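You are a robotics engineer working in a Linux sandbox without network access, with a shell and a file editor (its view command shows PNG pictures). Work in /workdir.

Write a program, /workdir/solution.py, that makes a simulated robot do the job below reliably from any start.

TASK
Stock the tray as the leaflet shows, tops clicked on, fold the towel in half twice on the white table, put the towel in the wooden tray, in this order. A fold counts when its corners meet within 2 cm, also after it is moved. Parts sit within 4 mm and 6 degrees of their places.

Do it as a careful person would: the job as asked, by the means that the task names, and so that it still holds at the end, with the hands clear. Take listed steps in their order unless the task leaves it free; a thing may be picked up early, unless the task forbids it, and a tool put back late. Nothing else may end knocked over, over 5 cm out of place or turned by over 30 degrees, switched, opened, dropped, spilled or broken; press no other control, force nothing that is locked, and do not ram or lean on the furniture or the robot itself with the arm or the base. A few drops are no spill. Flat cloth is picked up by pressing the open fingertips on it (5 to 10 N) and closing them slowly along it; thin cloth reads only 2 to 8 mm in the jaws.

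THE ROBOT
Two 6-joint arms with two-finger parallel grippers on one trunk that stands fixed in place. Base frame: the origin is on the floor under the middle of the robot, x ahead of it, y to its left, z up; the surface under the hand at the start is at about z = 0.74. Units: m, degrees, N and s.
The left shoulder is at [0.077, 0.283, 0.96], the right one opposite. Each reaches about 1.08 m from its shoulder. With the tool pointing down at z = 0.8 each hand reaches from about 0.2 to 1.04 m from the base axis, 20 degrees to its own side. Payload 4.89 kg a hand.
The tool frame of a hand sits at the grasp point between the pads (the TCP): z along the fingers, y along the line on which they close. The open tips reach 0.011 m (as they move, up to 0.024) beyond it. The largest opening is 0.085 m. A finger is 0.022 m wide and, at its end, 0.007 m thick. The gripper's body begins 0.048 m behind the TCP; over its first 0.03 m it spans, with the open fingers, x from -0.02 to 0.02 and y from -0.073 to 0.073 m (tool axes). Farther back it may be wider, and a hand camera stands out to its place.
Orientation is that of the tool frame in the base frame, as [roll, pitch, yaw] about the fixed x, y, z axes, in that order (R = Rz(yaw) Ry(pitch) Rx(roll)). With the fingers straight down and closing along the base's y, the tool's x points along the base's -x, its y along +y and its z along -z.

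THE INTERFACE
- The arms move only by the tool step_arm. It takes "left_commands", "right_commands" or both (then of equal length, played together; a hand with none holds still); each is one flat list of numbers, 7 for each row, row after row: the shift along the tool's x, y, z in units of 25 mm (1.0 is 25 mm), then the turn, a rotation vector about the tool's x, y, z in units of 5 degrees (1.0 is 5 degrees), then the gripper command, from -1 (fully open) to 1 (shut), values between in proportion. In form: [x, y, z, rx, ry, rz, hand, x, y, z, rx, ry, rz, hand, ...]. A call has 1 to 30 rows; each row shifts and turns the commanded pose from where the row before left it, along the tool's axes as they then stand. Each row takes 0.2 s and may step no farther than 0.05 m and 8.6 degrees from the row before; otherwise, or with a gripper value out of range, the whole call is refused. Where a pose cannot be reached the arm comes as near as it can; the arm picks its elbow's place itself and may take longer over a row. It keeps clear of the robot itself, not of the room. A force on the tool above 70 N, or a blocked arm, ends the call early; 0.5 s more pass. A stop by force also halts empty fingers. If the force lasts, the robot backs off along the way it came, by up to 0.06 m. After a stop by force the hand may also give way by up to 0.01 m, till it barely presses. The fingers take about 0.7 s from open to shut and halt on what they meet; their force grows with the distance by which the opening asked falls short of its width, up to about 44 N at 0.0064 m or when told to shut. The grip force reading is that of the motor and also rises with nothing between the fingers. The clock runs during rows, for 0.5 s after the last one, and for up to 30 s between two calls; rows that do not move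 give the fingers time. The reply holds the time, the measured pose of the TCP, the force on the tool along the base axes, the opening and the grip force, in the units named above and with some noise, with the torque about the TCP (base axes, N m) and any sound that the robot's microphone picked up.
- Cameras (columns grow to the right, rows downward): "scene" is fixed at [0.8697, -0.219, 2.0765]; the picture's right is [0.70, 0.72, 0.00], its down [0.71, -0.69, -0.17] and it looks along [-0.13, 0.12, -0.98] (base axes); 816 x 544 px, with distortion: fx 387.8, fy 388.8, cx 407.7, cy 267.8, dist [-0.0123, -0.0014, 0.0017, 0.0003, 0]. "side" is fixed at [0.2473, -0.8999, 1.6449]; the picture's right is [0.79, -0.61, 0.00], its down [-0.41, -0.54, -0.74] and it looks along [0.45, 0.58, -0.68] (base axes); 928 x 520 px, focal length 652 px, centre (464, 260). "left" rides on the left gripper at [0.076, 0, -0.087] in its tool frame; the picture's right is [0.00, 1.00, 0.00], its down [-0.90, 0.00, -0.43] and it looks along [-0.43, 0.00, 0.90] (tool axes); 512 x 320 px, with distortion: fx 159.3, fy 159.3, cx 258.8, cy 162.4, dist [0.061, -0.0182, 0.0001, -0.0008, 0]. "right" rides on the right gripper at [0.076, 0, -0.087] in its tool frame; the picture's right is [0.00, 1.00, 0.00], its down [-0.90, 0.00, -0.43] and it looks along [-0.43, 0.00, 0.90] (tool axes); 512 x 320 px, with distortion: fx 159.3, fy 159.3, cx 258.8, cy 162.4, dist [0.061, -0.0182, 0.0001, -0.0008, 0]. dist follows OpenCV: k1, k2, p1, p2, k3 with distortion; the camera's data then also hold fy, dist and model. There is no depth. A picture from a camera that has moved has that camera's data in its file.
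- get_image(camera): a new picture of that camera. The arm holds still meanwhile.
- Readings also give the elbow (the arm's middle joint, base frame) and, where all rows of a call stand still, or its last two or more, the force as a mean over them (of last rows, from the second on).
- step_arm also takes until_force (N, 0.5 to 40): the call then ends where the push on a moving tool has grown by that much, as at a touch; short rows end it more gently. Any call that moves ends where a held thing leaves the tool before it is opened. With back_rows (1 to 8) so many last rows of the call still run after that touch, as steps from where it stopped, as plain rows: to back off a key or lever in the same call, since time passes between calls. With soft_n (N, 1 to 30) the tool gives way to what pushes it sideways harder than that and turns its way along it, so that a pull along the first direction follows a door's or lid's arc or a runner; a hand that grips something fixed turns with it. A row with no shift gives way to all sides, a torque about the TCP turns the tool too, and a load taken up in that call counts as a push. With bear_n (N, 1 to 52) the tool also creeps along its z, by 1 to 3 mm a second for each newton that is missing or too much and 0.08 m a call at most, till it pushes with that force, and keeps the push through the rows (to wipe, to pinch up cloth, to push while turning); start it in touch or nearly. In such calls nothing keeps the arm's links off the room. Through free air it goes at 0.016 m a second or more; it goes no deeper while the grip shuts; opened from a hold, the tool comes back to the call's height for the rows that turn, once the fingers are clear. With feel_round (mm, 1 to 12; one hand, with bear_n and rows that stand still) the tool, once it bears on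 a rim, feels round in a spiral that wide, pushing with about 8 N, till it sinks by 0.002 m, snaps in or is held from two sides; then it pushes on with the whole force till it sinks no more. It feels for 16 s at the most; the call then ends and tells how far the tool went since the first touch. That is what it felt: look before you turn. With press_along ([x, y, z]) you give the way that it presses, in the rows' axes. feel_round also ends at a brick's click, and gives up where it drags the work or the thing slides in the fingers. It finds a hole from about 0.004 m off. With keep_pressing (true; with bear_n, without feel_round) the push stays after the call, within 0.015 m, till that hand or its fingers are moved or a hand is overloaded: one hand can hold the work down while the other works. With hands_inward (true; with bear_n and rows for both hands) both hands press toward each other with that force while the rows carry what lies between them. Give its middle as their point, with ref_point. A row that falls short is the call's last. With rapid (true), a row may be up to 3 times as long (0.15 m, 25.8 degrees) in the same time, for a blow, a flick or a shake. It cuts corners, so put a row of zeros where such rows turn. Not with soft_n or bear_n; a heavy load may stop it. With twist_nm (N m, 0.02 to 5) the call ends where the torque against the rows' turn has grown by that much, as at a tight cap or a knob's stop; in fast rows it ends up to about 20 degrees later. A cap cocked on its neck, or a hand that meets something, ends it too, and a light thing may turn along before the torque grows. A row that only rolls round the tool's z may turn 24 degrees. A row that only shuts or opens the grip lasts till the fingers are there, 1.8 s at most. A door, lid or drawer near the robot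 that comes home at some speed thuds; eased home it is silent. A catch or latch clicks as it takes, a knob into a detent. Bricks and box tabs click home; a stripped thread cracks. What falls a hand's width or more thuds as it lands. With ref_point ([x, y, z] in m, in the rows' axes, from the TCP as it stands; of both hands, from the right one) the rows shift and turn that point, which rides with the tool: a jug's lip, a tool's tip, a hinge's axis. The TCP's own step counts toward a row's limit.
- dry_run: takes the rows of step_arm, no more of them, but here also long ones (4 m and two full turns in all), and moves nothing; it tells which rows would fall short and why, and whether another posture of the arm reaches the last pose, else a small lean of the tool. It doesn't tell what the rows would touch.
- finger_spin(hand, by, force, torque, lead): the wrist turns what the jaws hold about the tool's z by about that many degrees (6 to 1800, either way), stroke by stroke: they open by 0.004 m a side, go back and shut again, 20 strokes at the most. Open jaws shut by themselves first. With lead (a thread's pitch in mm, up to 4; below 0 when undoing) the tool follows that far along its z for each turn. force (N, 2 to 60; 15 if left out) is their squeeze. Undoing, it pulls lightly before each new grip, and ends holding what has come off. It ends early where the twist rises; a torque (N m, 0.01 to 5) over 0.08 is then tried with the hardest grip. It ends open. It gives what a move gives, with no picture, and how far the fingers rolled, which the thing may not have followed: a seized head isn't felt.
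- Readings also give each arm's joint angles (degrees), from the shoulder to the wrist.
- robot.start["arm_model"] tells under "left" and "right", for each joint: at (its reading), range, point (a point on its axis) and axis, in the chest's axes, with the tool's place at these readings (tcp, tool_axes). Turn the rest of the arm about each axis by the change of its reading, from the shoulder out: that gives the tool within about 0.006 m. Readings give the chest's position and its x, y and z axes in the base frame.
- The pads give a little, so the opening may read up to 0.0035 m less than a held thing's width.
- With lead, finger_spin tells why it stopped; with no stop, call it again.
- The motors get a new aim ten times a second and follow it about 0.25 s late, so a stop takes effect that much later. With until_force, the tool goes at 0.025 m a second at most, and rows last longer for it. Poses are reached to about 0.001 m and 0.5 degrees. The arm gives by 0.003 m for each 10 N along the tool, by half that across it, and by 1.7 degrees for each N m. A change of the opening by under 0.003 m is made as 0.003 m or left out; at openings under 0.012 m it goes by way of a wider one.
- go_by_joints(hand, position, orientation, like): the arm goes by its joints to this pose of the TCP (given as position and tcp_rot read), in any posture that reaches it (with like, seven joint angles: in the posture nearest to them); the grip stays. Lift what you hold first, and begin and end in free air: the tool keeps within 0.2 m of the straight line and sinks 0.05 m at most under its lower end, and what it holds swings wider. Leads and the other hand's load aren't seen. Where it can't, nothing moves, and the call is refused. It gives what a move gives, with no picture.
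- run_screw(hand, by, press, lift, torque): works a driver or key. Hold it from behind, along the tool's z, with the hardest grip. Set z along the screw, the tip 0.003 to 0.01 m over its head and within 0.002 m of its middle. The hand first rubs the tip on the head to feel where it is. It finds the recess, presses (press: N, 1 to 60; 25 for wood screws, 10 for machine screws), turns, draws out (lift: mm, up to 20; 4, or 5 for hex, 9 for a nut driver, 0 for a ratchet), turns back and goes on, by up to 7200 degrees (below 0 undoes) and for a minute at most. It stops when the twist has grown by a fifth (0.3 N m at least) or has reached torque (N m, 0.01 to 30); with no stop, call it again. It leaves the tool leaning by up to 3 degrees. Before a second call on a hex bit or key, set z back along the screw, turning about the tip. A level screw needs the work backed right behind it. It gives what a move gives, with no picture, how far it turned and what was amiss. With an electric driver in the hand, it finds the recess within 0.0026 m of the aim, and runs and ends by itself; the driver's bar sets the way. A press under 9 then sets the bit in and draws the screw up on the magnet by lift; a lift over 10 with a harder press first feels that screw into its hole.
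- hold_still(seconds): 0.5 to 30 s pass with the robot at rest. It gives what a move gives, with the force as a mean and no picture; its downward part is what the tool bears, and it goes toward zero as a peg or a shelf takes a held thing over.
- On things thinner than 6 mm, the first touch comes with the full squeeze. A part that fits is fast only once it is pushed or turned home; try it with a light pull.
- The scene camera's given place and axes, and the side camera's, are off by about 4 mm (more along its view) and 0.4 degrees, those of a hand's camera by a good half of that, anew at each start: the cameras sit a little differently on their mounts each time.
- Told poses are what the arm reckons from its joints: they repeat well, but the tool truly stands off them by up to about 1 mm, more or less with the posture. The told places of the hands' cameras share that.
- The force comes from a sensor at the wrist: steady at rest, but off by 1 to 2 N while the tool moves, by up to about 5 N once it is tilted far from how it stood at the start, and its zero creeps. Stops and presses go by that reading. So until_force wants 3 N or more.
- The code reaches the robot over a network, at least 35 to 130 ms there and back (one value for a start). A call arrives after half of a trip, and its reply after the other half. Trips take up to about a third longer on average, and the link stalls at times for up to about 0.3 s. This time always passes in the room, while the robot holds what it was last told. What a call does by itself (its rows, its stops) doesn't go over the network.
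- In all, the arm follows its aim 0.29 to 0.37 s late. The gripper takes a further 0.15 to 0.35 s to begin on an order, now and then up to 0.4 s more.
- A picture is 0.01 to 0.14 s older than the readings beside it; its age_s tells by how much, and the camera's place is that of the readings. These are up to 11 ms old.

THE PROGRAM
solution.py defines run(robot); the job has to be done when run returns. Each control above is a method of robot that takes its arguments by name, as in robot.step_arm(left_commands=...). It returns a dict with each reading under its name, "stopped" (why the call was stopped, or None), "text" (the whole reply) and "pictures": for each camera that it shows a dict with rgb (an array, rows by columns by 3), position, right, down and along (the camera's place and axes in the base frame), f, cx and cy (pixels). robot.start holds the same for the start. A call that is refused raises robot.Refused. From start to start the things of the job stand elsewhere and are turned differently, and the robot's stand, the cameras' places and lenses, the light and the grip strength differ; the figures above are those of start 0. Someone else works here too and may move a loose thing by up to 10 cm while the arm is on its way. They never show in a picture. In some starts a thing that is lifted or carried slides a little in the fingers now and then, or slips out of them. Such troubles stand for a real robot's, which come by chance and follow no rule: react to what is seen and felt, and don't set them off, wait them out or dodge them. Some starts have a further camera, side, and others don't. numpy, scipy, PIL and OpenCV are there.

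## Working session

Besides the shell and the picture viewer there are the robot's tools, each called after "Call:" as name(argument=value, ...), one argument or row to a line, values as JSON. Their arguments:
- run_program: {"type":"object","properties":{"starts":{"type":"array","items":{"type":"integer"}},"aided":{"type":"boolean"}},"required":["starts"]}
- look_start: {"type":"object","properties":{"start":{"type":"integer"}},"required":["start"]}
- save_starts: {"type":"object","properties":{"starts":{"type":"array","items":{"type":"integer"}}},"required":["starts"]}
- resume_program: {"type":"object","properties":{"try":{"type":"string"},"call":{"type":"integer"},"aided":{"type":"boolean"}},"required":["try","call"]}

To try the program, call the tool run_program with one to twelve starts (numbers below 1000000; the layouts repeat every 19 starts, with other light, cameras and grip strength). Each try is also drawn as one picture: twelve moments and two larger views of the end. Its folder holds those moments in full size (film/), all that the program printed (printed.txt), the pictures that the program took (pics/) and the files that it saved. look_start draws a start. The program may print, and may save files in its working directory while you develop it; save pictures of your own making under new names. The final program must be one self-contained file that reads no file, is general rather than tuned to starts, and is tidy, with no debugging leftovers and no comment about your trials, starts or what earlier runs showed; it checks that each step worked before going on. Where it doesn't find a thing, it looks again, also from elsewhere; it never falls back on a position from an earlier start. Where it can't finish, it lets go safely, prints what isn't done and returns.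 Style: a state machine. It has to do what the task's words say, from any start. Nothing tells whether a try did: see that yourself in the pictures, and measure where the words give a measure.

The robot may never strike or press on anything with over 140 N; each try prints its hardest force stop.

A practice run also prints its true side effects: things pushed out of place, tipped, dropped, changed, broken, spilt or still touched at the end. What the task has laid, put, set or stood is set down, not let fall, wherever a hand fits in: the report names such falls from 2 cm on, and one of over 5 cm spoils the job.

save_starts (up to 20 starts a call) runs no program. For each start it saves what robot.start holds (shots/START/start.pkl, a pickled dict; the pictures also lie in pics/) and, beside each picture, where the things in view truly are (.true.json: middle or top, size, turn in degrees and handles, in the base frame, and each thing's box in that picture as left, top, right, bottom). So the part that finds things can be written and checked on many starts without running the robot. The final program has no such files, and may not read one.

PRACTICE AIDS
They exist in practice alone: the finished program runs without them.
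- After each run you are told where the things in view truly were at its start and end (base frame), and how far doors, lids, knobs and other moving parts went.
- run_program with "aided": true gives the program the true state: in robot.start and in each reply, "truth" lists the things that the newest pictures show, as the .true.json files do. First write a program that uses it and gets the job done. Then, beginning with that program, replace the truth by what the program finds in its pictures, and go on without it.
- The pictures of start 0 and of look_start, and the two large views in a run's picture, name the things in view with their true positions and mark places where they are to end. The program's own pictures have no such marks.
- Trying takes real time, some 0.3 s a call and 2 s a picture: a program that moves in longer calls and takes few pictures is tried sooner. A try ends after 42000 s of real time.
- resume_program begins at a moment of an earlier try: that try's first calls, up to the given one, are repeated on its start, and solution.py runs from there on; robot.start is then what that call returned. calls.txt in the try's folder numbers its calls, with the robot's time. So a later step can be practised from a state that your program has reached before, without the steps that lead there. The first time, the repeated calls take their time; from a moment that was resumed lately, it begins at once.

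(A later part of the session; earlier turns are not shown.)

Call:
run_program(
  starts=[39,42,43,44,46,50,51,52,53,54,55,56],
  aided=true,
)

```text
start 39: the program ran to its end; ended at 1932 s after 999 calls; force stops 0; side effects: class towel is still touched; picture: runs/027_start39/film.png
truly, at the start (base frame, m): oil cruet middle [0.703, 0.537, 0.791], turned 29.0 degrees; vinegar cruet middle [0.661, 0.291, 0.791], turned 114.0 degrees; salt shaker middle [0.627, 0.529, 0.77], turned 64.0 degrees; pepper shaker middle [0.926, 0.526, 0.77], turned -91.0 degrees; pourer middle [0.669, 0.357, 0.75], turned -114.0 degrees; pourer middle [0.566, 0.344, 0.75], turned 164.0 degrees; shaker top middle [0.792, 0.456, 0.748], turned 33.0 degrees; shaker top middle [0.874, 0.35, 0.748], turned -27.0 degrees; towel middle [0.723, 0.095, 0.76], its own corners [[0.738, -0.028, 0.741], [0.795, 0.055, 0.741], [0.803, 0.219, 0.741], [0.572, 0.114, 0.742]], 29% lying open; white table top [0.884, 0.03, 0.74], turned -90.0 degrees; wooden tray top [0.685, -0.265, 0.746], turned -90.0 degrees; pourer holder middle [0.634, 0.445, 0.75], turned -90.0 degrees; wooden tray middle [0.719, -0.265, 0.753], turned -90.0 degrees
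truly, at the end (base frame, m): oil cruet middle [0.822, -0.165, 0.797], turned 44.0 degrees; vinegar cruet middle [0.821, -0.231, 0.797], turned 128.0 degrees; salt shaker middle [0.822, -0.298, 0.776], turned 79.0 degrees; pepper shaker middle [0.822, -0.363, 0.776], turned -75.0 degrees; pourer middle [0.821, -0.231, 0.862], turned -172.0 degrees; pourer middle [0.822, -0.165, 0.862], turned -176.0 degrees; shaker top middle [0.822, -0.363, 0.807], turned 48.0 degrees; shaker top middle [0.822, -0.298, 0.807], turned -12.0 degrees; towel middle [0.632, 0.136, 1.08], its own corners [[0.625, 0.002, 0.859], [0.637, 0.262, 0.906], [0.603, 0.297, 1.224], [0.617, 0.037, 1.256]], 10% lying open; white table top [0.884, 0.03, 0.74], turned -90.0 degrees; wooden tray top [0.686, -0.265, 0.746], turned -90.0 degrees
the corners of the fold do not meet
the towel got away on its way (None)
the towel got away on its way (None)
ptions))
                             ~~~~~~~~~~~~~~~~~~~^^^^^^^^^^^^^^^^^^^^^^^
  File "solution.py", line 2093, in g
    if _time.time() - _T0 > _LIMIT[0]: raise TimeoutError('dev time limit')
                                       ^^^^^^^^^^^^^^^^^^^^^^^^^^^^^^^^^^^^
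TimeoutError: dev time limit

start 42: the program ran to its end; ended at 1741 s after 948 calls; force stops 0; side effects: none; picture: runs/027_start42/film.png
truly, at the start (base frame, m): oil cruet middle [0.602, 0.477, 0.791], turned -80.0 degrees; vinegar cruet middle [0.499, 0.46, 0.791], turned 173.0 degrees; salt shaker middle [0.582, 0.262, 0.77], turned -114.0 degrees; pepper shaker middle [0.693, 0.353, 0.77], turned -42.0 degrees; pourer middle [0.856, 0.388, 0.75], turned 81.0 degrees; pourer middle [0.545, 0.171, 0.75], turned -101.0 degrees; shaker top middle [0.889, 0.302, 0.748], turned 97.0 degrees; shaker top middle [0.685, 0.443, 0.748], turned 15.0 degrees; towel middle [0.646, 0.128, 0.764], its own corners [[0.593, 0.023, 0.741], [0.687, 0.07, 0.741], [0.771, 0.225, 0.758], [0.618, 0.157, 0.778]], 24% lying open; white table top [0.784, -0.02, 0.74], turned -90.0 degrees; wooden tray top [0.585, -0.315, 0.746], turned -90.0 degrees; pourer holder middle [0.534, 0.395, 0.75], turned -90.0 degrees; wooden tray middle [0.619, -0.315, 0.753], turned -90.0 degrees; leaflet middle [0.94, -0.281, 0.873], turned -103.0 degrees
truly, at the end (base frame, m): oil cruet middle [0.722, -0.216, 0.797], turned -65.0 degrees; vinegar cruet middle [0.721, -0.282, 0.797], turned -173.0 degrees; salt shaker middle [0.722, -0.348, 0.776], turned -113.0 degrees; pepper shaker middle [0.723, -0.414, 0.776], turned -27.0 degrees; pourer middle [0.721, -0.282, 0.862], turned -174.0 degrees; pourer middle [0.722, -0.216, 0.862], turned -172.0 degrees; shaker top middle [0.722, -0.348, 0.807], turned 114.0 degrees; shaker top middle [0.723, -0.414, 0.807], turned 33.0 degrees; towel middle [0.577, -0.312, 0.75], its own corners [[0.509, -0.206, 0.747],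 [0.519, -0.209, 0.76], [0.505, -0.207, 0.754], [0.509, -0.209, 0.749]], 26% lying open; white table top [0.784, -0.02, 0.74], turned -90.0 degrees; wooden tray top [0.585, -0.315, 0.746], turned -90.0 degrees; pourer holder middle [0.534, 0.395, 0.75], turned -90.0 degrees
the top has been moved
the salt has been moved

start 43: the program ran to its end; ended at 1719 s after 869 calls; force stops 0; side effects: none; picture: runs/027_start43/film.png
truly, at the start (base frame, m): oil cruet middle [0.769, 0.565, 0.791], turned -82.0 degrees; vinegar cruet middle [0.589, 0.377, 0.791], turned 71.0 degrees; salt shaker middle [1.025, 0.258, 0.77], turned 67.0 degrees; pepper shaker middle [0.83, 0.358, 0.77], turned -9.0 degrees; pourer middle [0.616, 0.203, 0.75], turned -146.0 degrees; pourer middle [0.616, 0.545, 0.75], turned -176.0 degrees; shaker top middle [0.928, 0.443, 0.748], turned 96.0 degrees; shaker top middle [0.717, 0.346, 0.748], turned -67.0 degrees; towel middle [0.797, 0.125, 0.761], its own corners [[0.777, 0.0, 0.741], [0.854, 0.068, 0.741], [0.861, 0.256, 0.769], [0.767, 0.119, 0.749]], 23% lying open; white table top [0.884, 0.03, 0.74], turned -90.0 degrees; wooden tray top [0.685, -0.265, 0.746], turned -90.0 degrees; pourer holder middle [0.634, 0.445, 0.75], turned -90.0 degrees; wooden tray middle [0.719, -0.265, 0.753], turned -90.0 degrees
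truly, at the end (base frame, m): oil cruet middle [0.822, -0.166, 0.797], turned -67.0 degrees; vinegar cruet middle [0.822, -0.231, 0.797], turned 86.0 degrees; salt shaker middle [0.823, -0.297, 0.776], turned 82.0 degrees; pepper shaker middle [0.822, -0.364, 0.776], turned 6.0 degrees; pourer middle [0.822, -0.166, 0.862], turned -172.0 degrees; pourer middle [0.822, -0.231, 0.862], turned -169.0 degrees; shaker top middle [0.822, -0.364, 0.807], turned 115.0 degrees; shaker top middle [0.823, -0.297, 0.807], turned -52.0 degrees; towel middle [0.674, -0.259, 0.75], its own corners [[0.602, -0.154, 0.748], [0.602, -0.163, 0.75], [0.61, -0.158, 0.754], [0.604, -0.154, 0.747]], 27% lying open; white table top [0.884, 0.03, 0.74], turned -90.0 degrees; wooden tray top [0.685, -0.265, 0.746], turned -90.0 degrees
the towel got away on its way (stopped in row 8 (right hand): the held thing left the tool; the commanded pose is now the measured one)
the towel got away on its way (stopped in row 6 (right hand): the held thing left the tool; the commanded pose is now the measured one)

start 44: the program ran to its end; ended at 1757 s after 953 calls; force stops 0; side effects: none; picture: runs/027_start44/film.png
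truly, at the start (base frame, m): oil cruet middle [0.574, 0.272, 0.791], turned -102.0 degrees; vinegar cruet middle [0.763, 0.309, 0.791], turned 92.0 degrees; salt shaker middle [0.575, 0.487, 0.77], turned -1.0 degrees; pepper shaker middle [0.941, 0.27, 0.77], turned 33.0 degrees; pourer middle [0.668, 0.205, 0.75], turned -151.0 degrees; pourer middle [0.791, 0.414, 0.75], turned -155.0 degrees; shaker top middle [0.668, 0.468, 0.748], turned -33.0 degrees; shaker top middle [1.018, 0.38, 0.748], turned -110.0 degrees; towel middle [0.771, 0.072, 0.762], its own corners [[0.727, -0.026, 0.741], [0.808, 0.023, 0.741], [0.819, 0.198, 0.778], [0.642, 0.089, 0.763]], 22% lying open; white table top [0.884, -0.02, 0.74], turned -90.0 degrees; wooden tray top [0.685, -0.315, 0.746], turned -90.0 degrees; pourer holder middle [0.634, 0.395, 0.75], turned -90.0 degrees; wooden tray middle [0.719, -0.315, 0.753], turned -90.0 degrees
truly, at the end (base frame, m): oil cruet middle [0.822, -0.216, 0.797], turned -83.0 degrees; vinegar cruet middle [0.822, -0.282, 0.797], turned 107.0 degrees; salt shaker middle [0.822, -0.347, 0.776], turned 15.0 degrees; pepper shaker middle [0.821, -0.414, 0.776], turned 48.0 degrees; pourer middle [0.822, -0.216, 0.862], turned -171.0 degrees; pourer middle [0.822, -0.282, 0.862], turned -153.0 degrees; shaker top middle [0.821, -0.414, 0.807], turned -14.0 degrees; shaker top middle [0.822, -0.347, 0.807], turned -90.0 degrees; towel middle [0.677, -0.31, 0.75], its own corners [[0.603, -0.209, 0.751], [0.606, -0.21, 0.752], [0.612, -0.206, 0.753], [0.606, -0.203, 0.747]], 27% lying open; white table top [0.884, -0.02, 0.74], turned -90.0 degrees; wooden tray top [0.685, -0.315, 0.746], turned -90.0 degrees

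start 46: the program ran to its end; ended at 1767 s after 949 calls; force stops 0; side effects: none; picture: runs/027_start46/film.png
truly, at the start (base frame, m): oil cruet middle [0.45, 0.249, 0.791], turned 31.0 degrees; vinegar cruet middle [0.613, 0.311, 0.791], turned -50.0 degrees; salt shaker middle [0.883, 0.236, 0.77], turned -88.0 degrees; pepper shaker middle [0.693, 0.323, 0.77], turned 93.0 degrees; pourer middle [0.456, 0.448, 0.75], turned 47.0 degrees; pourer middle [0.512, 0.279, 0.75], turned -173.0 degrees; shaker top middle [0.484, 0.517, 0.748], turned 43.0 degrees; shaker top middle [0.771, 0.418, 0.748], turned -160.0 degrees; towel middle [0.607, 0.068, 0.764], its own corners [[0.552, -0.048, 0.745], [0.65, -0.006, 0.741], [0.713, 0.191, 0.741], [0.573, 0.106, 0.773]], 25% lying open; white table top [0.734, -0.02, 0.74], turned -90.0 degrees; wooden tray top [0.535, -0.315, 0.746], turned -90.0 degrees; pourer holder middle [0.484, 0.395, 0.75], turned -90.0 degrees; wooden tray middle [0.569, -0.315, 0.753], turned -90.0 degrees; leaflet middle [0.911, -0.157, 0.873], turned -85.0 degrees
truly, at the end (base frame, m): oil cruet middle [0.672, -0.216, 0.797], turned 45.0 degrees; vinegar cruet middle [0.672, -0.282, 0.797], turned -31.0 degrees; salt shaker middle [0.672, -0.347, 0.776], turned -69.0 degrees; pepper shaker middle [0.672, -0.414, 0.776], turned 111.0 degrees; pourer middle [0.672, -0.282, 0.862], turned 174.0 degrees; pourer middle [0.672, -0.216, 0.862], turned -165.0 degrees; shaker top middle [0.672, -0.414, 0.807], turned 59.0 degrees; shaker top middle [0.672, -0.347, 0.807], turned -143.0 degrees; towel middle [0.523, -0.31, 0.75], its own corners [[0.458, -0.204, 0.751], [0.452, -0.205, 0.747], [0.453,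 -0.207, 0.749], [0.453, -0.207, 0.75]], 27% lying open; white table top [0.734, -0.02, 0.74], turned -90.0 degrees; wooden tray top [0.535, -0.315, 0.746], turned -90.0 degrees; pourer holder middle [0.484, 0.395, 0.75], turned -90.0 degrees
the top has been moved

start 50: the program ran to its end; ended at 1852 s after 897 calls; force stops 0; side effects: none; picture: runs/027_start50/film.png
truly, at the start (base frame, m): oil cruet middle [0.489, 0.054, 0.791], turned -68.0 degrees; vinegar cruet middle [0.69, 0.225, 0.791], turned 166.0 degrees; salt shaker middle [0.631, 0.333, 0.77], turned 21.0 degrees; pepper shaker middle [0.495, 0.217, 0.77], turned -127.0 degrees; pourer middle [0.467, 0.309, 0.75], turned -150.0 degrees; pourer middle [0.781, 0.265, 0.75], turned 140.0 degrees; shaker top middle [0.846, 0.372, 0.748], turned -134.0 degrees; shaker top middle [0.493, 0.387, 0.748], turned 7.0 degrees; towel middle [0.635, -0.045, 0.762], its own corners [[0.573, -0.157, 0.741], [0.661, -0.163, 0.744], [0.748, 0.086, 0.761], [0.543, 0.052, 0.742]], 28% lying open; white table top [0.784, -0.12, 0.74], turned -90.0 degrees; wooden tray top [0.585, -0.415, 0.746], turned -90.0 degrees; pourer holder middle [0.534, 0.295, 0.75], turned -90.0 degrees; wooden tray middle [0.619, -0.415, 0.753], turned -90.0 degrees; leaflet middle [0.925, -0.245, 0.873], turned -87.0 degrees
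truly, at the end (base frame, m): oil cruet middle [0.722, -0.316, 0.797], turned -53.0 degrees; vinegar cruet middle [0.722, -0.383, 0.797], turned -176.0 degrees; salt shaker middle [0.722, -0.448, 0.776], turned 40.0 degrees; pepper shaker middle [0.722, -0.514, 0.776], turned -113.0 degrees; pourer middle [0.722, -0.383, 0.862], turned -173.0 degrees; pourer middle [0.722, -0.316, 0.862], turned -153.0 degrees; shaker top middle [0.722, -0.448, 0.807], turned -110.0 degrees; shaker top middle [0.722, -0.514, 0.807], turned 39.0 degrees; towel middle [0.543, -0.019, 0.744], its own corners [[0.418, 0.118, 0.732], [0.415, -0.167, 0.747], [0.598, -0.098, 0.77], [0.548, 0.131, 0.745]], 49% lying open; white table top [0.784, -0.12, 0.74], turned -90.0 degrees; wooden tray top [0.585, -0.415, 0.746], turned -90.0 degrees; pourer holder middle [0.534, 0.295, 0.75], turned -90.0 degrees; wooden tray middle [0.619, -0.415, 0.753], turned -90.0 degrees
the hands do not hold a short edge of the towel
the towel got away on its way (stopped in row 8 (right hand): the held thing left the tool; the commanded pose is now the measured one)
the towel does not come to lie flat
ptions))
                             ~~~~~~~~~~~~~~~~~~~^^^^^^^^^^^^^^^^^^^^^^^
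  File "solution.py", line 2093, in g
    if _time.time() - _T0 > _LIMIT[0]: raise TimeoutError('dev time limit')
                                       ^^^^^^^^^^^^^^^^^^^^^^^^^^^^^^^^^^^^
TimeoutError: dev time limit

start 51: the program ran to its end; ended at 1741 s after 815 calls; force stops 0; side effects: class towel is still touched; picture: runs/027_start51/film.png
truly, at the start (base frame, m): oil cruet middle [0.64, 0.241, 0.791], turned -150.0 degrees; vinegar cruet middle [0.511, 0.408, 0.791], turned -176.0 degrees; salt shaker middle [0.524, 0.155, 0.77], turned -132.0 degrees; pepper shaker middle [0.557, 0.476, 0.77], turned -7.0 degrees; pourer middle [0.741, 0.31, 0.75], turned -28.0 degrees; pourer middle [0.495, 0.269, 0.75], turned 141.0 degrees; shaker top middle [0.822, 0.216, 0.748], turned 176.0 degrees; shaker top middle [0.886, 0.333, 0.748], turned -61.0 degrees; towel middle [0.724, 0.015, 0.761], its own corners [[0.698, -0.106, 0.741], [0.778, -0.045, 0.741], [0.828, 0.138, 0.741], [0.634, 0.072, 0.759]], 27% lying open; white table top [0.834, -0.07, 0.74], turned -90.0 degrees; wooden tray top [0.635, -0.365, 0.746], turned -90.0 degrees; pourer holder middle [0.584, 0.345, 0.75], turned -90.0 degrees; wooden tray middle [0.669, -0.365, 0.753], turned -90.0 degrees
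truly, at the end (base frame, m): oil cruet middle [0.772, -0.265, 0.797], turned -135.0 degrees; vinegar cruet middle [0.772, -0.332, 0.797], turned -161.0 degrees; salt shaker middle [0.772, -0.398, 0.776], turned -117.0 degrees; pepper shaker middle [0.771, -0.463, 0.776], turned 12.0 degrees; pourer middle [0.772, -0.332, 0.862], turned 169.0 degrees; pourer middle [0.772, -0.265, 0.862], turned -154.0 degrees; shaker top middle [0.772, -0.398, 0.807], turned -168.0 degrees; shaker top middle [0.771, -0.463, 0.807], turned -43.0 degrees; towel middle [0.771, 0.069, 1.523], its own corners [[0.788, 0.041, 1.42], [0.737, 0.042, 1.413], [0.758, 0.025, 1.412], [0.809, 0.057, 1.431]], 10% lying open; white table top [0.834, -0.07, 0.74], turned -90.0 degrees; wooden tray top [0.635, -0.365, 0.746], turned -90.0 degrees
the pepper is not where it was
the hands do not hold a short edge of the towel
the towel's third corner did not come up in the jaws
the towel's third corner did not come up in the jaws
the towel's third corner did not come up in the jaws
the towel's third corner did not come up in the jaws
the hands do not hold a short edge of the towel
the towel got away on its way (stopped in row 24 (left hand): the held thing left the tool; the commanded pose is now the measured one)
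the towel's third corner did not come up in the jaws
the towel's side stays tucked in
the towel got away on its way (stopped in row 14 (left hand): the held thing left the tool; the commanded pose is now the measured one)
the corners of the fold do not meet
the towel got away on its way (stopped in row 15 (right hand): the held thing left the tool; the commanded pose is now the measured one)
ptions))
                             ~~~~~~~~~~~~~~~~~~~^^^^^^^^^^^^^^^^^^^^^^^
  File "solution.py", line 2093, in g
    if _time.time() - _T0 > _LIMIT[0]: raise TimeoutError('dev time limit')
                                       ^^^^^^^^^^^^^^^^^^^^^^^^^^^^^^^^^^^^
TimeoutError: dev time limit

start 52: the program ran to its end; ended at 1409 s after 804 calls; force stops 0; side effects: none; picture: runs/027_start52/film.png
truly, at the start (base frame, m): oil cruet middle [0.578, 0.383, 0.791], turned -61.0 degrees; vinegar cruet middle [0.54, 0.062, 0.791], turned -174.0 degrees; salt shaker middle [0.746, 0.232, 0.77], turned 151.0 degrees; pepper shaker middle [0.833, 0.41, 0.77], turned -59.0 degrees; pourer middle [0.867, 0.216, 0.75], turned 96.0 degrees; pourer middle [0.57, 0.231, 0.75], turned -74.0 degrees; shaker top middle [0.913, 0.309, 0.748], turned 172.0 degrees; shaker top middle [0.758, 0.402, 0.748], turned -119.0 degrees; towel middle [0.726, -0.041, 0.76], its own corners [[0.702, -0.166, 0.741], [0.782, -0.143, 0.746], [0.804, 0.112, 0.764], [0.62, -0.024, 0.76]], 27% lying open; white table top [0.834, -0.12, 0.74], turned -90.0 degrees; wooden tray top [0.635, -0.415, 0.746], turned -90.0 degrees; pourer holder middle [0.584, 0.295, 0.75], turned -90.0 degrees; wooden tray middle [0.669, -0.415, 0.753], turned -90.0 degrees; leaflet middle [0.988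, -0.375, 0.873], turned -95.0 degrees
truly, at the end (base frame, m): oil cruet middle [0.747, -0.319, 0.797], turned -45.0 degrees; vinegar cruet middle [0.739, -0.386, 0.8], turned -153.0 degrees; salt shaker middle [0.746, 0.232, 0.77], turned 151.0 degrees; pepper shaker middle [0.833, 0.41, 0.77], turned -59.0 degrees; pourer middle [0.747, -0.319, 0.862], turned 171.0 degrees; pourer middle [0.84, -0.359, 0.751], turned 67.0 degrees; shaker top middle [0.913, 0.309, 0.748], turned 172.0 degrees; shaker top middle [0.758, 0.402, 0.748], turned -119.0 degrees; towel middle [0.716, -0.059, 0.758], its own corners [[0.597, 0.037, 0.741], [0.745, -0.013, 0.749], [0.812, 0.0, 0.745], [0.627, -0.081, 0.75]], 28% lying open; white table top [0.834, -0.12, 0.74], turned -90.0 degrees; wooden tray top [0.611, -0.419, 0.746], turned -90.0 degrees
the pourer did not go into its place
the pourer is not fast in its place
uncover does not help
uncover does not help
uncover does not help
uncover does not help
uncover does not help
uncover does not help
uncover does not help
uncover does not help
uncover does not help
uncover does not help
uncover does not help
uncover does not help
uncover does not help
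Not done: the pourer for well 2, the salt for well 3, the pepper for well 4, the top for well 3, the top for well 4, a fold of the towel, a fold of the towel, the towel in the tray

start 53: the program ran to its end; ended at 2025 s after 1118 calls; force stops 0; side effects: class towel is still touched; picture: runs/027_start53/film.png
truly, at the start (base frame, m): oil cruet middle [0.985, 0.317, 0.791], turned 157.0 degrees; vinegar cruet middle [0.88, 0.341, 0.791], turned 140.0 degrees; salt shaker middle [0.671, 0.272, 0.77], turned 28.0 degrees; pepper shaker middle [0.595, 0.081, 0.77], turned -128.0 degrees; pourer middle [0.578, 0.413, 0.75], turned 147.0 degrees; pourer middle [0.883, 0.203, 0.751], turned -84.0 degrees; shaker top middle [0.675, 0.444, 0.748], turned -48.0 degrees; shaker top middle [0.799, 0.376, 0.748], turned 57.0 degrees; towel middle [0.763, 0.07, 0.761], its own corners [[0.723, -0.056, 0.741], [0.802, 0.003, 0.741], [0.87, 0.181, 0.741], [0.704, 0.09, 0.777]], 27% lying open; white table top [0.884, -0.07, 0.74], turned -90.0 degrees; wooden tray top [0.685, -0.365, 0.746], turned -90.0 degrees; pourer holder middle [0.634, 0.345, 0.75], turned -90.0 degrees; wooden tray middle [0.719, -0.365, 0.753], turned -90.0 degrees
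truly, at the end (base frame, m): oil cruet middle [0.821, -0.266, 0.797], turned 172.0 degrees; vinegar cruet middle [0.821, -0.333, 0.797], turned 154.0 degrees; salt shaker middle [0.822, -0.398, 0.776], turned 45.0 degrees; pepper shaker middle [0.822, -0.464, 0.776], turned -113.0 degrees; pourer middle [0.821, -0.333, 0.862], turned -117.0 degrees; pourer middle [0.821, -0.266, 0.862], turned -154.0 degrees; shaker top middle [0.822, -0.464, 0.807], turned -29.0 degrees; shaker top middle [0.822, -0.398, 0.807], turned 72.0 degrees; towel middle [0.784, 0.063, 1.535], its own corners [[0.828, 0.099, 1.509], [0.774, 0.071, 1.504], [0.764, 0.037, 1.426], [0.811, 0.066, 1.43]], 8% lying open; white table top [0.884, -0.07, 0.74], turned -90.0 degrees; wooden tray top [0.686, -0.365, 0.746], turned -90.0 degrees
the salt has been moved
the towel does not slide to the table's edge
the towel does not come to lie flat
the towel fell from the jaws
the towel does not come to lie flat
)["pictures"][camera]
                       ~~~~~~~~~~~~~~~~~~~~^^^^^^^^^^^^^^^
  File "solution.py", line 2093, in g
    if _time.time() - _T0 > _LIMIT[0]: raise TimeoutError('dev time limit')
                                       ^^^^^^^^^^^^^^^^^^^^^^^^^^^^^^^^^^^^
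TimeoutError: dev time limit

start 54: the program ran to its end; ended at 1723 s after 954 calls; force stops 0; side effects: none; picture: runs/027_start54/film.png
truly, at the start (base frame, m): oil cruet middle [0.748, 0.56, 0.791], turned 86.0 degrees; vinegar cruet middle [0.526, 0.355, 0.791], turned 101.0 degrees; salt shaker middle [0.526, 0.568, 0.77], turned 89.0 degrees; pepper shaker middle [0.605, 0.327, 0.77], turned -76.0 degrees; pourer middle [0.877, 0.504, 0.75], turned 82.0 degrees; pourer middle [0.773, 0.496, 0.75], turned 46.0 degrees; shaker top middle [0.75, 0.41, 0.748], turned 46.0 degrees; shaker top middle [0.946, 0.284, 0.748], turned 146.0 degrees; towel middle [0.642, 0.19, 0.765], its own corners [[0.61, 0.079, 0.741], [0.689, 0.14, 0.741], [0.734, 0.279, 0.741], [0.508, 0.254, 0.742]], 27% lying open; white table top [0.784, 0.03, 0.74], turned -90.0 degrees; wooden tray top [0.585, -0.265, 0.746], turned -90.0 degrees; pourer holder middle [0.534, 0.445, 0.75], turned -90.0 degrees; wooden tray middle [0.619, -0.265, 0.753], turned -90.0 degrees
truly, at the end (base frame, m): oil cruet middle [0.722, -0.165, 0.797], turned 101.0 degrees; vinegar cruet middle [0.722, -0.232, 0.797], turned 116.0 degrees; salt shaker middle [0.722, -0.298, 0.776], turned 104.0 degrees; pepper shaker middle [0.722, -0.365, 0.776], turned -62.0 degrees; pourer middle [0.722, -0.165, 0.862], turned -154.0 degrees; pourer middle [0.722, -0.232, 0.862], turned 171.0 degrees; shaker top middle [0.722, -0.365, 0.807], turned 63.0 degrees; shaker top middle [0.722, -0.298, 0.807], turned 165.0 degrees; towel middle [0.574, -0.262, 0.75], its own corners [[0.505, -0.155, 0.747], [0.525, -0.173, 0.765], [0.505, -0.156, 0.749], [0.505, -0.16, 0.749]],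 26% lying open; white table top [0.784, 0.03, 0.74], turned -90.0 degrees; wooden tray top [0.585, -0.265, 0.746], turned -90.0 degrees; pourer holder middle [0.534, 0.445, 0.75], turned -90.0 degrees
the hands do not hold a short edge of the towel

start 55: the program ran to its end; ended at 1852 s after 954 calls; force stops 0; side effects: class towel is still touched; picture: runs/027_start55/film.png
truly, at the start (base frame, m): oil cruet middle [0.445, 0.514, 0.791], turned 60.0 degrees; vinegar cruet middle [0.825, 0.256, 0.791], turned -82.0 degrees; salt shaker middle [0.443, 0.268, 0.77], turned 106.0 degrees; pepper shaker middle [0.589, 0.487, 0.77], turned 96.0 degrees; pourer middle [0.575, 0.362, 0.75], turned 119.0 degrees; pourer middle [0.433, 0.357, 0.75], turned 52.0 degrees; shaker top middle [0.819, 0.374, 0.748], turned 71.0 degrees; shaker top middle [0.749, 0.221, 0.748], turned -5.0 degrees; towel middle [0.613, 0.035, 0.763], its own corners [[0.578, -0.082, 0.741], [0.653, -0.017, 0.741], [0.698, 0.154, 0.767], [0.58, 0.059, 0.777]], 22% lying open; white table top [0.734, -0.02, 0.74], turned -90.0 degrees; wooden tray top [0.535, -0.315, 0.746], turned -90.0 degrees; pourer holder middle [0.484, 0.395, 0.75], turned -90.0 degrees; wooden tray middle [0.569, -0.315, 0.753], turned -90.0 degrees; leaflet middle [0.922, -0.211, 0.873], turned -99.0 degrees
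truly, at the end (base frame, m): oil cruet middle [0.672, -0.217, 0.797], turned 75.0 degrees; vinegar cruet middle [0.672, -0.282, 0.797], turned -66.0 degrees; salt shaker middle [0.672, -0.348, 0.776], turned 120.0 degrees; pepper shaker middle [0.672, -0.414, 0.776], turned 111.0 degrees; pourer middle [0.672, -0.217, 0.862], turned 171.0 degrees; pourer middle [0.672, -0.282, 0.862], turned 153.0 degrees; shaker top middle [0.672, -0.414, 0.807], turned 89.0 degrees; shaker top middle [0.672, -0.348, 0.807], turned 12.0 degrees; towel middle [0.673, 0.152, 0.798], its own corners [[0.651, 0.392, 0.827], [0.572, 0.262, 0.757], [0.673, -0.119, 0.865], [0.564, 0.079, 0.741]], 36% lying open; white table top [0.734, -0.02, 0.74], turned -90.0 degrees; wooden tray top [0.535, -0.315, 0.746], turned -90.0 degrees; pourer holder middle [0.484, 0.395, 0.75], turned -90.0 degrees; wooden tray middle [0.569, -0.315, 0.753], turned -90.0 degrees; leaflet middle [0.922, -0.211, 0.873], turned -99.0 degrees
the top is not where it was
the towel does not come to lie flat
the towel does not slide to the table's edge
)["pictures"][camera]
                       ~~~~~~~~~~~~~~~~~~~~^^^^^^^^^^^^^^^
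  File "solution.py", line 2093, in g
    if _time.time() - _T0 > _LIMIT[0]: raise TimeoutError('dev time limit')
                                       ^^^^^^^^^^^^^^^^^^^^^^^^^^^^^^^^^^^^
TimeoutError: dev time limit

start 56: the program ran to its end; ended at 1848 s after 986 calls; force stops 0; side effects: class towel is still touched; picture: runs/027_start56/film.png
truly, at the start (base frame, m): oil cruet middle [0.617, 0.049, 0.791], turned 135.0 degrees; vinegar cruet middle [0.907, 0.076, 0.791], turned -123.0 degrees; salt shaker middle [0.648, 0.143, 0.77], turned -16.0 degrees; pepper shaker middle [0.971, 0.366, 0.77], turned -43.0 degrees; pourer middle [0.588, 0.314, 0.75], turned 127.0 degrees; pourer middle [0.938, 0.266, 0.75], turned 130.0 degrees; shaker top middle [0.746, 0.347, 0.748], turned -46.0 degrees; shaker top middle [0.867, 0.183, 0.748], turned 162.0 degrees; towel middle [0.763, 0.02, 0.761], its own corners [[0.723, -0.106, 0.741], [0.802, -0.047, 0.741], [0.87, 0.131, 0.741], [0.704, 0.04, 0.777]], 27% lying open; white table top [0.884, -0.12, 0.74], turned -90.0 degrees; wooden tray top [0.685, -0.415, 0.746], turned -90.0 degrees; pourer holder middle [0.648, 0.298, 0.75], turned -92.0 degrees; wooden tray middle [0.719, -0.415, 0.753], turned -90.0 degrees
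truly, at the end (base frame, m): oil cruet middle [0.824, -0.314, 0.797], turned 149.0 degrees; vinegar cruet middle [0.823, -0.382, 0.797], turned -109.0 degrees; salt shaker middle [0.823, -0.447, 0.776], turned -1.0 degrees; pepper shaker middle [0.823, -0.513, 0.776], turned -29.0 degrees; pourer middle [0.823, -0.382, 0.862], turned 99.0 degrees; pourer middle [0.824, -0.314, 0.862], turned -171.0 degrees; shaker top middle [0.823, -0.513, 0.807], turned -36.0 degrees; shaker top middle [0.823, -0.447, 0.807], turned 172.0 degrees; towel middle [0.812, 0.029, 0.795], its own corners [[0.805, -0.232, 0.844], [0.716, -0.08, 0.741], [0.806, 0.288, 0.849], [0.686, 0.13, 0.752]], 38% lying open; white table top [0.884, -0.12, 0.74], turned -90.0 degrees; wooden tray top [0.687, -0.413, 0.746], turned -91.0 degrees; pourer holder middle [0.648, 0.298, 0.75], turned -92.0 degrees; wooden tray middle [0.721, -0.413, 0.753], turned -91.0 degrees; leaflet middle [1.044, -0.378, 0.873], turned -100.0 degrees
the towel's near edge does not lie as it should
the towel's corners have come apart in the tray
)["pictures"][camera]
                       ~~~~~~~~~~~~~~~~~~~~^^^^^^^^^^^^^^^
  File "solution.py", line 2093, in g
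    if _time.time() - _T0 > _LIMIT[0]: raise TimeoutError('dev time limit')
                                       ^^^^^^^^^^^^^^^^^^^^^^^^^^^^^^^^^^^^
TimeoutError: dev time limit
```

```bash
cd /workdir && ls runs | tail -14 && python dev/flow.py 027 | cut -c1-1500
```

```text
026_start48
026_start49
027_start39
027_start42
027_start43
027_start44
027_start46
027_start50
027_start51
027_start52
027_start53
027_start54
027_start55
027_start56
start39  G303 htsht D340 F346 S356 L366 E370 O390 L416 E420 O440 L466 E470 O490 L515 E519 O539 L565 E569 O596 L622 E626 O646 L672 E676 O696 L721 E725 O752 L778 E782 O802 L826 E830 O857 FOLD864 ck !meet | G877 htsht D915 F921 S931 !away !away !away |ht D948 F954 S964 !away !away !away |ht D981 F987 S997 
start42  G306 htsht D344 F350 S360 L370 E374 O394 L420 E424 O444 L470 E474 O502 L526 E530 O551 L576 E580 O601 L627 E631 O652 L676 E680 O701 L727 E731 O751 L777 E781 O802 L828 E832 O853 FOLD860 ck TURN872 E877 O897 FOLD904 ck E916 STOW936 ct942 FIN946 
start43  G280 htshttsht D346 F352 S362 L382 E386 O413 L439 E443 O463 !away !away |ht D478 F484 S494 L504 E508 O528 |ht D563 F569 S579 L589 E593 O620 L644 E648 O668 L694 E698 O725 L750 E754 O774 FOLD781 ck TURN793 E798 O818 FOLD825 ck E837 STOW857 ct863 FIN867 
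start44  G271 htshtsht D325 F331 S341 L361 E365 O399 L423 E427 O447 L472 E476 O496 L522 E526 O546 L572 E576 O596 L622 E626 O646 L672 E676 O703 L729 E733 O753 L777 E781 O808 L834 E838 O858 FOLD865 ck TURN877 E882 O902 FOLD909 ck E921 STOW941 ct947 FIN951 
start46  G298 htshtshttsht D379 F385 S395 L405 E409 O431 L456 E460 O482 L506 E510 O539 L565 E569 O591 L615 E619 O641 L667 E671 O693 L717 E721 O743 L767 E771 O793 L817 E821 O843 FOLD850 ck TURN862 E867 O896 FOLD903 ck E915 STOW937 ct943 FIN947 
start50  G287 htsht D325 F331 S341 !short !short |ht D359 F365 S375 L395 E399 O426 L452 E456 O483 L509 E513 O533 L557 E561 O581 L606 E610 O630 |ht D665 F671 S681 L691 E695 E724 E746 E768 !flat !flat | G772 htsht D809 shtsht D843 F849 S859 L879 E883 
start51  G305 htshtsht D357 F363 S373 !short !short |ht D391 F397 !third !third |ht D426 F432 !third !third |ht D460 F466 !third !third |ht D495 F501 !third !third |ht D529 F535 S545 !short !short |ht D573 F579 S589 !away !away |ht D604 F610 !third !third |ht D638 F644 S654 !tuck !tuck |ht D689 !away !away |ht D704 F710 S720 L730 E734 O761 FOLD768 ck !meet | G781 hts!away |ht
start52 
start53  G311 htsht D348 F354 S364 L374 E378 O398 L424 E428 E450 O477 L485 E489 O516 L541 E545 !slide !slide | G577 htsht D615 F621 S631 L651 E655 E691 O725 L733 E737 O764 L790 E794 O814 L840 E844 E873 E902 O922 L930 E934 !flat !flat | G938 h!fell !fell | G949 htsht D987 F993 S1003 L1023 E1027 E1049 E1071 E1093 !flat !flat | G1097 ht
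start54  G290 htsht D330 F336 S346 !short !short |ht D374 F380 S390 L410 E414 O436 L460 E464 O486 L511 E515 O537 L563 E567 O589 L615 E619 O648 L673 E677 O699 L725 E729 O751 L776 E780 O802 L828 E832 O854 FOLD861 ck TURN873 E878 O900 FOLD907 ck E919 STOW941 ct947 FIN951 
start55  G302 htshtshtsht D369 F375 S385 L395 E399 O421 L446 E450 O472 L498 E502 O524 L548 E552 O574 L599 E603 O625 L651 E655 O677 L703 E707 E731 E755 E779 !flat !flat | G783 htsht D820 F826 S836 L846 E850 !slide !slide | G882 htshtshtsht D949 
start56  G316 htsht D354 F360 S370 L380 E384 O418 L442 E446 O466 L491 E495 O515 L541 E545 O565 L590 E594 O614 L639 E643 !edge !edge | G647 htshtshtshtsht D729 F735 S745 L755 E759 O779 L805 E809 O836 FOLD843 ck TURN855 E860 O880 FOLD887 ck E899 STOW933 ct939 !tray | G944 htsht D981 
```

```bash
cd /workdir && grep -n "TROUBLE" runs/027_start52/log.txt | head -5; n=$(grep -n "TROUBLE" runs/027_start52/log.txt | head -1 | cut -d: -f1); sed -n "$((n-75)),$((n+50))p" runs/027_start52/log.txt | grep -v " view " | cut -c1-260
```

```text
190:[595|280|c146] TROUBLE in fit the pourer did not go into its place
201:[613|294|c153] TROUBLE in check the pourer is not fast in its place
[374|168|c88]     step_arm 3  L [358.2, 418.9, 1150.5] F[1.2, -0.1, 0.8] w38.9 
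[381|169|c89]     step_arm 13  R [657.6, -209.7, 809.9] F[-0.7, 0.1, 0.2] w60.7 
[382|173|c90]   examine right pourer True [580.0, -187.6, 752.1] dir 28 score 0.54 err [-0.0, 0.5, 0.3] tilt 94
[389|173|c93]     step_arm 9  R [621.4, -166.1, 803.1] F[0.2, 0.2, -1.5] w24.8 
[395|176|c94]     step_arm 9 {'until_force': 6} R [621.4, -166.1, 766.6] F[-0.4, -0.2, -0.6] w24.8 
[402|178|c95]     step_arm 1  R [621.5, -166.1, 766.5] F[-0.2, 0.0, -1.5] w7.0 
[407|180|c96]     step_arm 2  R [621.4, -166.1, 776.6] F[0.2, 0.7, -1.0] w7.0 
[407|181|c96] STATE fit [('pourer', 0)]
[425|181|c97]     step_arm 29  R [751.9, -315.6, 912.7] F[-0.3, 0.3, 1.7] w7.0 
[429|188|c98]     step_arm 3  R [753.7, -315.2, 901.1] F[0.5, -0.4, 2.2] w7.0 
[433|190|c99]     step_arm 4 {'until_force': 5} R [753.6, -315.8, 885.6] F[0.3, -0.3, 2.3] w7.0 
[437|191|c100]     step_arm 10 {'until_force': 4} R [753.8, -315.8, 883.1] F[0.1, -0.3, 3.2] w7.0 
[437|193|c100]   lower 1.5
[447|193|c101]     step_arm 12 {'bear_n': 20} R [753.6, -315.2, 882.5] F[-0.8, 0.1, 19.8] w7.0 
[450|196|c102]     step_arm 1  R [753.6, -315.2, 882.5] F[-0.8, 0.1, 20.0] w7.0 
[457|197|c103]     step_arm 12 {'bear_n': 35} R [753.4, -315.4, 880.6] F[-0.9, 0.3, 34.2] w7.8 ['heard: snap']
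[460|200|c104]     step_arm 1  R [753.4, -315.4, 880.5] F[-1.5, 0.2, 35.1] w7.8 
[465|201|c105]     step_arm 3  R [753.4, -315.4, 880.7] F[-0.7, -0.4, 2.0] w24.4 
[466|204|c106]     step_arm 2  R [732.3, -315.8, 882.7] F[-0.1, 0.5, 1.3] w24.4 
[466|205|c106] STATE check [('pourer', 0)]
[466|205|c106] STATE choose [('pourer', 1)]
[466|205|c106] STATE fetch [('pourer', 1)]
[470|205|c107]     step_arm 14  L [545.6, 158.7, 809.5] F[0.9, -0.2, 0.7] w59.9 
[471|209|c108]   examine left pourer True [545.6, 236.1, 752.1] dir -9 score 0.51 err [1.3, 1.2, 0.3] tilt 94
[477|209|c111]     step_arm 12  L [562.4, 233.8, 803.1] F[0.9, -0.4, 0.9] w40.0 
[480|213|c112]     step_arm 9 {'until_force': 6} L [561.5, 234.2, 766.7] F[0.6, -0.3, 0.6] w40.0 
[482|215|c113]     step_arm 1  L [561.5, 234.2, 766.7] F[0.3, -0.2, 0.6] w22.6 
[484|217|c114]     step_arm 2  L [561.6, 234.1, 776.6] F[0.2, -0.1, 0.0] w22.6 
[484|218|c114] STATE hand_over [('pourer', 1)]
[490|218|c115]     step_arm 12  R [360.8, -501.7, 1149.8] F[-0.7, 0.5, 0.0] w24.4 
[501|221|c116]     step_arm 22  L [595.9, -178.9, 784.6] F[0.7, -0.2, 0.2] w22.6 
[503|226|c117]     step_arm 3  L [596.0, -178.8, 784.8] F[0.3, 0.1, 0.3] w22.6 
[505|228|c118]     step_arm 4 {'until_force': 5} L [594.4, -180.1, 770.9] F[0.4, 0.0, 1.0] w22.6 
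[508|229|c119]     step_arm 10 {'until_force': 4} L [594.4, -179.9, 766.1] F[0.6, -0.2, 1.4] w22.6 
[508|232|c119]   lower -0.4
[511|232|c120]     step_arm 3  L [594.4, -179.9, 766.1] F[0.8, 0.2, 0.7] w38.9 
[513|234|c121]     step_arm 2  L [594.9, -179.1, 795.0] F[0.8, -0.4, 0.3] w38.9 
[513|235|c121] STATE choose [('pourer', 1)]
[513|235|c121] STATE pick [('pourer', 1)]
[519|235|c122]     step_arm 17  L [355.4, 417.5, 1150.0] F[0.9, -0.7, 0.0] w38.9 
[521|240|c123]     step_arm 3  L [355.5, 417.6, 1150.3] F[1.0, -0.8, 0.0] w38.9 
[524|241|c124]     step_arm 13  R [656.7, -202.2, 809.4] F[-0.7, -0.9, -0.2] w60.3 
[525|244|c125]   examine right pourer True [577.4, -177.6, 752.1] dir -11 score 0.59 err [-0.2, 0.3, 0.3] tilt 94
[531|244|c128]     step_arm 7  R [623.6, -186.8, 803.6] F[0.5, 0.2, -1.7] w24.4 
[534|247|c129]     step_arm 9 {'until_force': 6} R [623.4, -186.6, 766.2] F[-0.6, 0.4, -0.8] w24.4 
[538|250|c130]     step_arm 1  R [623.4, -186.6, 766.2] F[-0.6, 0.4, -0.7] w7.8 
[540|251|c131]     step_arm 2  R [623.1, -186.7, 776.1] F[-0.6, 1.2, -2.4] w7.8 
[540|252|c131] STATE fit [('pourer', 1)]
[554|252|c132]     step_arm 29  R [753.2, -381.0, 912.3] F[-0.5, 0.2, 1.8] w6.7 
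[557|259|c133]     step_arm 3  R [753.9, -382.0, 901.3] F[-0.7, -0.1, 1.8] w6.7 
[559|261|c134]     step_arm 4 {'until_force': 5} R [753.8, -382.3, 887.9] F[-1.2, 0.2, 5.7] w6.7 
[562|262|c135]     step_arm 11 {'until_force': 4} R [754.0, -382.0, 887.8] F[-0.9, 0.1, 3.4] w6.7 
[562|264|c135]   lower 6.0
[564|264|c136]     step_arm 1  R [753.8, -382.0, 898.8] F[-0.4, 0.3, 1.7] w6.7 
[566|265|c137]     step_arm 2  R [759.0, -381.1, 898.3] F[-1.4, -0.1, 4.6] w6.7 
[568|266|c138]     step_arm 4 {'until_force': 5} R [759.6, -381.4, 897.5] F[-0.9, -0.2, 2.4] w6.7 
[568|267|c138]   lower 20.2
[570|267|c139]     step_arm 1  R [759.1, -381.2, 909.8] F[-0.2, 0.6, 1.4] w6.7 
[572|268|c140]     step_arm 3  R [748.0, -381.4, 906.3] F[0.5, -0.5, 1.3] w6.7 
[574|269|c141]     step_arm 4 {'until_force': 5} R [748.2, -381.5, 898.3] F[-0.7, -0.4, 2.6] w6.7 
[574|271|c141]   lower 11.3
[580|271|c142]     step_arm 12 {'bear_n': 20} R [747.9, -381.4, 897.9] F[-0.1, -0.2, 19.7] w6.7 
[583|274|c143]     step_arm 1  R [747.9, -381.4, 897.8] F[-0.1, -0.2, 19.6] w6.7 
[590|275|c144]     step_arm 12 {'bear_n': 35} R [748.2, -381.9, 889.1] F[3.2, 0.6, 34.3] w0.0 
[593|278|c145]     step_arm 1  R [748.3, -381.9, 889.1] F[3.3, 0.5, 34.0] w0.0 
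[595|279|c146]     step_arm 2  R [748.7, -381.2, 900.9] F[-0.9, 0.2, 1.0] w0.0 ['stopped in row 2 (right hand): the held thing left the tool; the commanded pose is now the measured one']
[595|280|c146] TROUBLE in fit the pourer did not go into its place
[595|280|c146] STATE recover [('pourer', 1)]
[597|280|c147]     step_arm 3  L [355.7, 417.7, 1150.3] F[1.0, -0.3, 0.2] w38.9 R [748.9, -381.2, 901.1] F[-0.9, 0.0, 1.1] w0.0 
[597|282|c147] STATE check [('pourer', 1)]
[598|282|c148]     step_arm 1  R [748.8, -381.4, 920.5] F[-0.7, 0.9, 1.4] w0.0 
[602|283|c149]     step_arm 15  R [771.8, -381.0, 932.3] F[-1.0, 0.4, -0.3] w10.0 
[604|287|c150]     step_arm 4  R [771.4, -381.3, 895.8] F[0.7, 0.0, 1.3] w10.0 
[607|288|c151]     step_arm 3 {'until_force': 5} R [770.8, -382.1, 886.0] F[-0.5, 0.4, 0.3] w10.0 
[611|290|c152]     step_arm 10 {'until_force': 4} R [771.8, -381.3, 872.7] F[-0.6, 0.0, 0.6] w10.0 
[611|292|c152]   lower -9.2
[613|292|c153]     step_arm 2  R [771.4, -381.1, 922.5] F[-0.4, -0.8, 0.0] w10.0 
[613|294|c153] TROUBLE in check the pourer is not fast in its place
[613|294|c153] STATE recover [('pourer', 1)]
[615|294|c154]     step_arm 3  L [355.7, 417.7, 1150.3] F[1.0, -0.2, 0.2] w38.9 R [771.4, -381.1, 922.4] F[-0.4, -0.6, 0.2] w10.0 
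[615|295|c154] STATE survey [('pourer', 1)]
[620|295|c155]     step_arm 12  L [634.0, 339.8, 959.8] F[0.9, 0.1, 0.1] w85.1 R [665.0, -619.9, 959.7] F[-0.6, 0.3, -0.1] w85.1 
[624|298|c158]     step_arm 6  L [814.5, 340.6, 961.3] F[0.4, -0.2, 0.2] w85.1 R [685.0, -418.3, 959.7] F[-1.1, -0.6, 0.0] w85.1 
[632|301|c161]     step_arm 7  L [964.4, 300.0, 960.5] F[1.1, -0.6, 0.2] w85.1 R [815.1, -200.9, 960.4] F[-1.0, -0.7, 0.0] w85.1 
[637|304|c164]     step_arm 14  L [964.5, 100.5, 960.1] F[1.2, 0.1, 0.4] w85.1 R [360.0, -501.1, 1147.9] F[-0.1, -0.2, -1.0] w85.1 
[638|308|c165]     step_arm 3  L [964.7, 101.2, 960.4] F[0.8, -0.3, 0.4] w85.1 R [360.1, -501.4, 1148.1] F[0.1, -0.3, -0.7] w85.1 
[641|309|c167]     step_arm 5  L [814.8, 80.3, 960.0] F[1.0, 0.2, 0.5] w85.1 R [360.4, -500.9, 1150.2] F[-0.2, -0.1, -0.2] w85.1 
[643|311|c169]     step_arm 5  L [633.8, 79.8, 960.1] F[1.5, 0.0, 0.1] w85.1 R [359.9, -499.9, 1150.0] F[-0.3, 0.5, -0.1] w85.1 
[646|313|c171]     step_arm 7  L [665.2, -200.1, 960.4] F[0.5, -0.4, 0.3] w85.1 R [359.8, -500.0, 1150.0] F[-0.6, 0.0, -0.1] w85.1 
[661|315|c173]     step_arm 16  L [359.1, 421.3, 1145.8] F[1.3, -0.8, 0.3] w85.1 
[663|325|c174]     step_arm 3  L [359.2, 421.4, 1146.0] F[1.3, -1.1, 0.2] w85.1 
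[666|327|c175]     step_arm 16  R [835.5, -296.9, 789.2] F[-0.8, -0.1, 0.9] w85.1 
[669|331|c177]     step_arm 8  R [827.9, -233.0, 809.8] F[-0.4, -0.7, -0.3] w85.1 
[670|333|c178]   examine right pourer False [769.0, -271.7, 752.1] dir 174 score 0.44 err [-3.8, 49.9, -111.7] tilt 0
[674|333|c179]     step_arm 6  R [740.7, -206.2, 789.5] F[-0.8, -0.5, 0.1] w85.1 
[678|336|c181]     step_arm 4  R [716.8, -197.7, 809.8] F[-0.6, -0.2, 0.5] w85.1 
[678|338|c182]   examine right pourer False [710.2, -271.8, 752.1] dir -171 score 0.41 err [-62.4, 42.9, -111.7] tilt 0
[685|338|c183]     step_arm 16  L [693.0, 104.4, 813.7] F[0.9, -0.2, 0.3] w85.1 
[691|342|c185]     step_arm 14  R [360.4, -499.5, 1150.3] F[-0.4, 0.9, -0.4] w85.1 
[696|346|c186]     step_arm 15  L [700.6, -5.9, 849.7] F[1.6, 0.0, 0.9] w85.1 
[697|350|c187]   examine left pourer False [637.5, 41.0, 752.1] dir 20 score 0.33 err [-85.1, 368.8, -111.7] tilt 0
```

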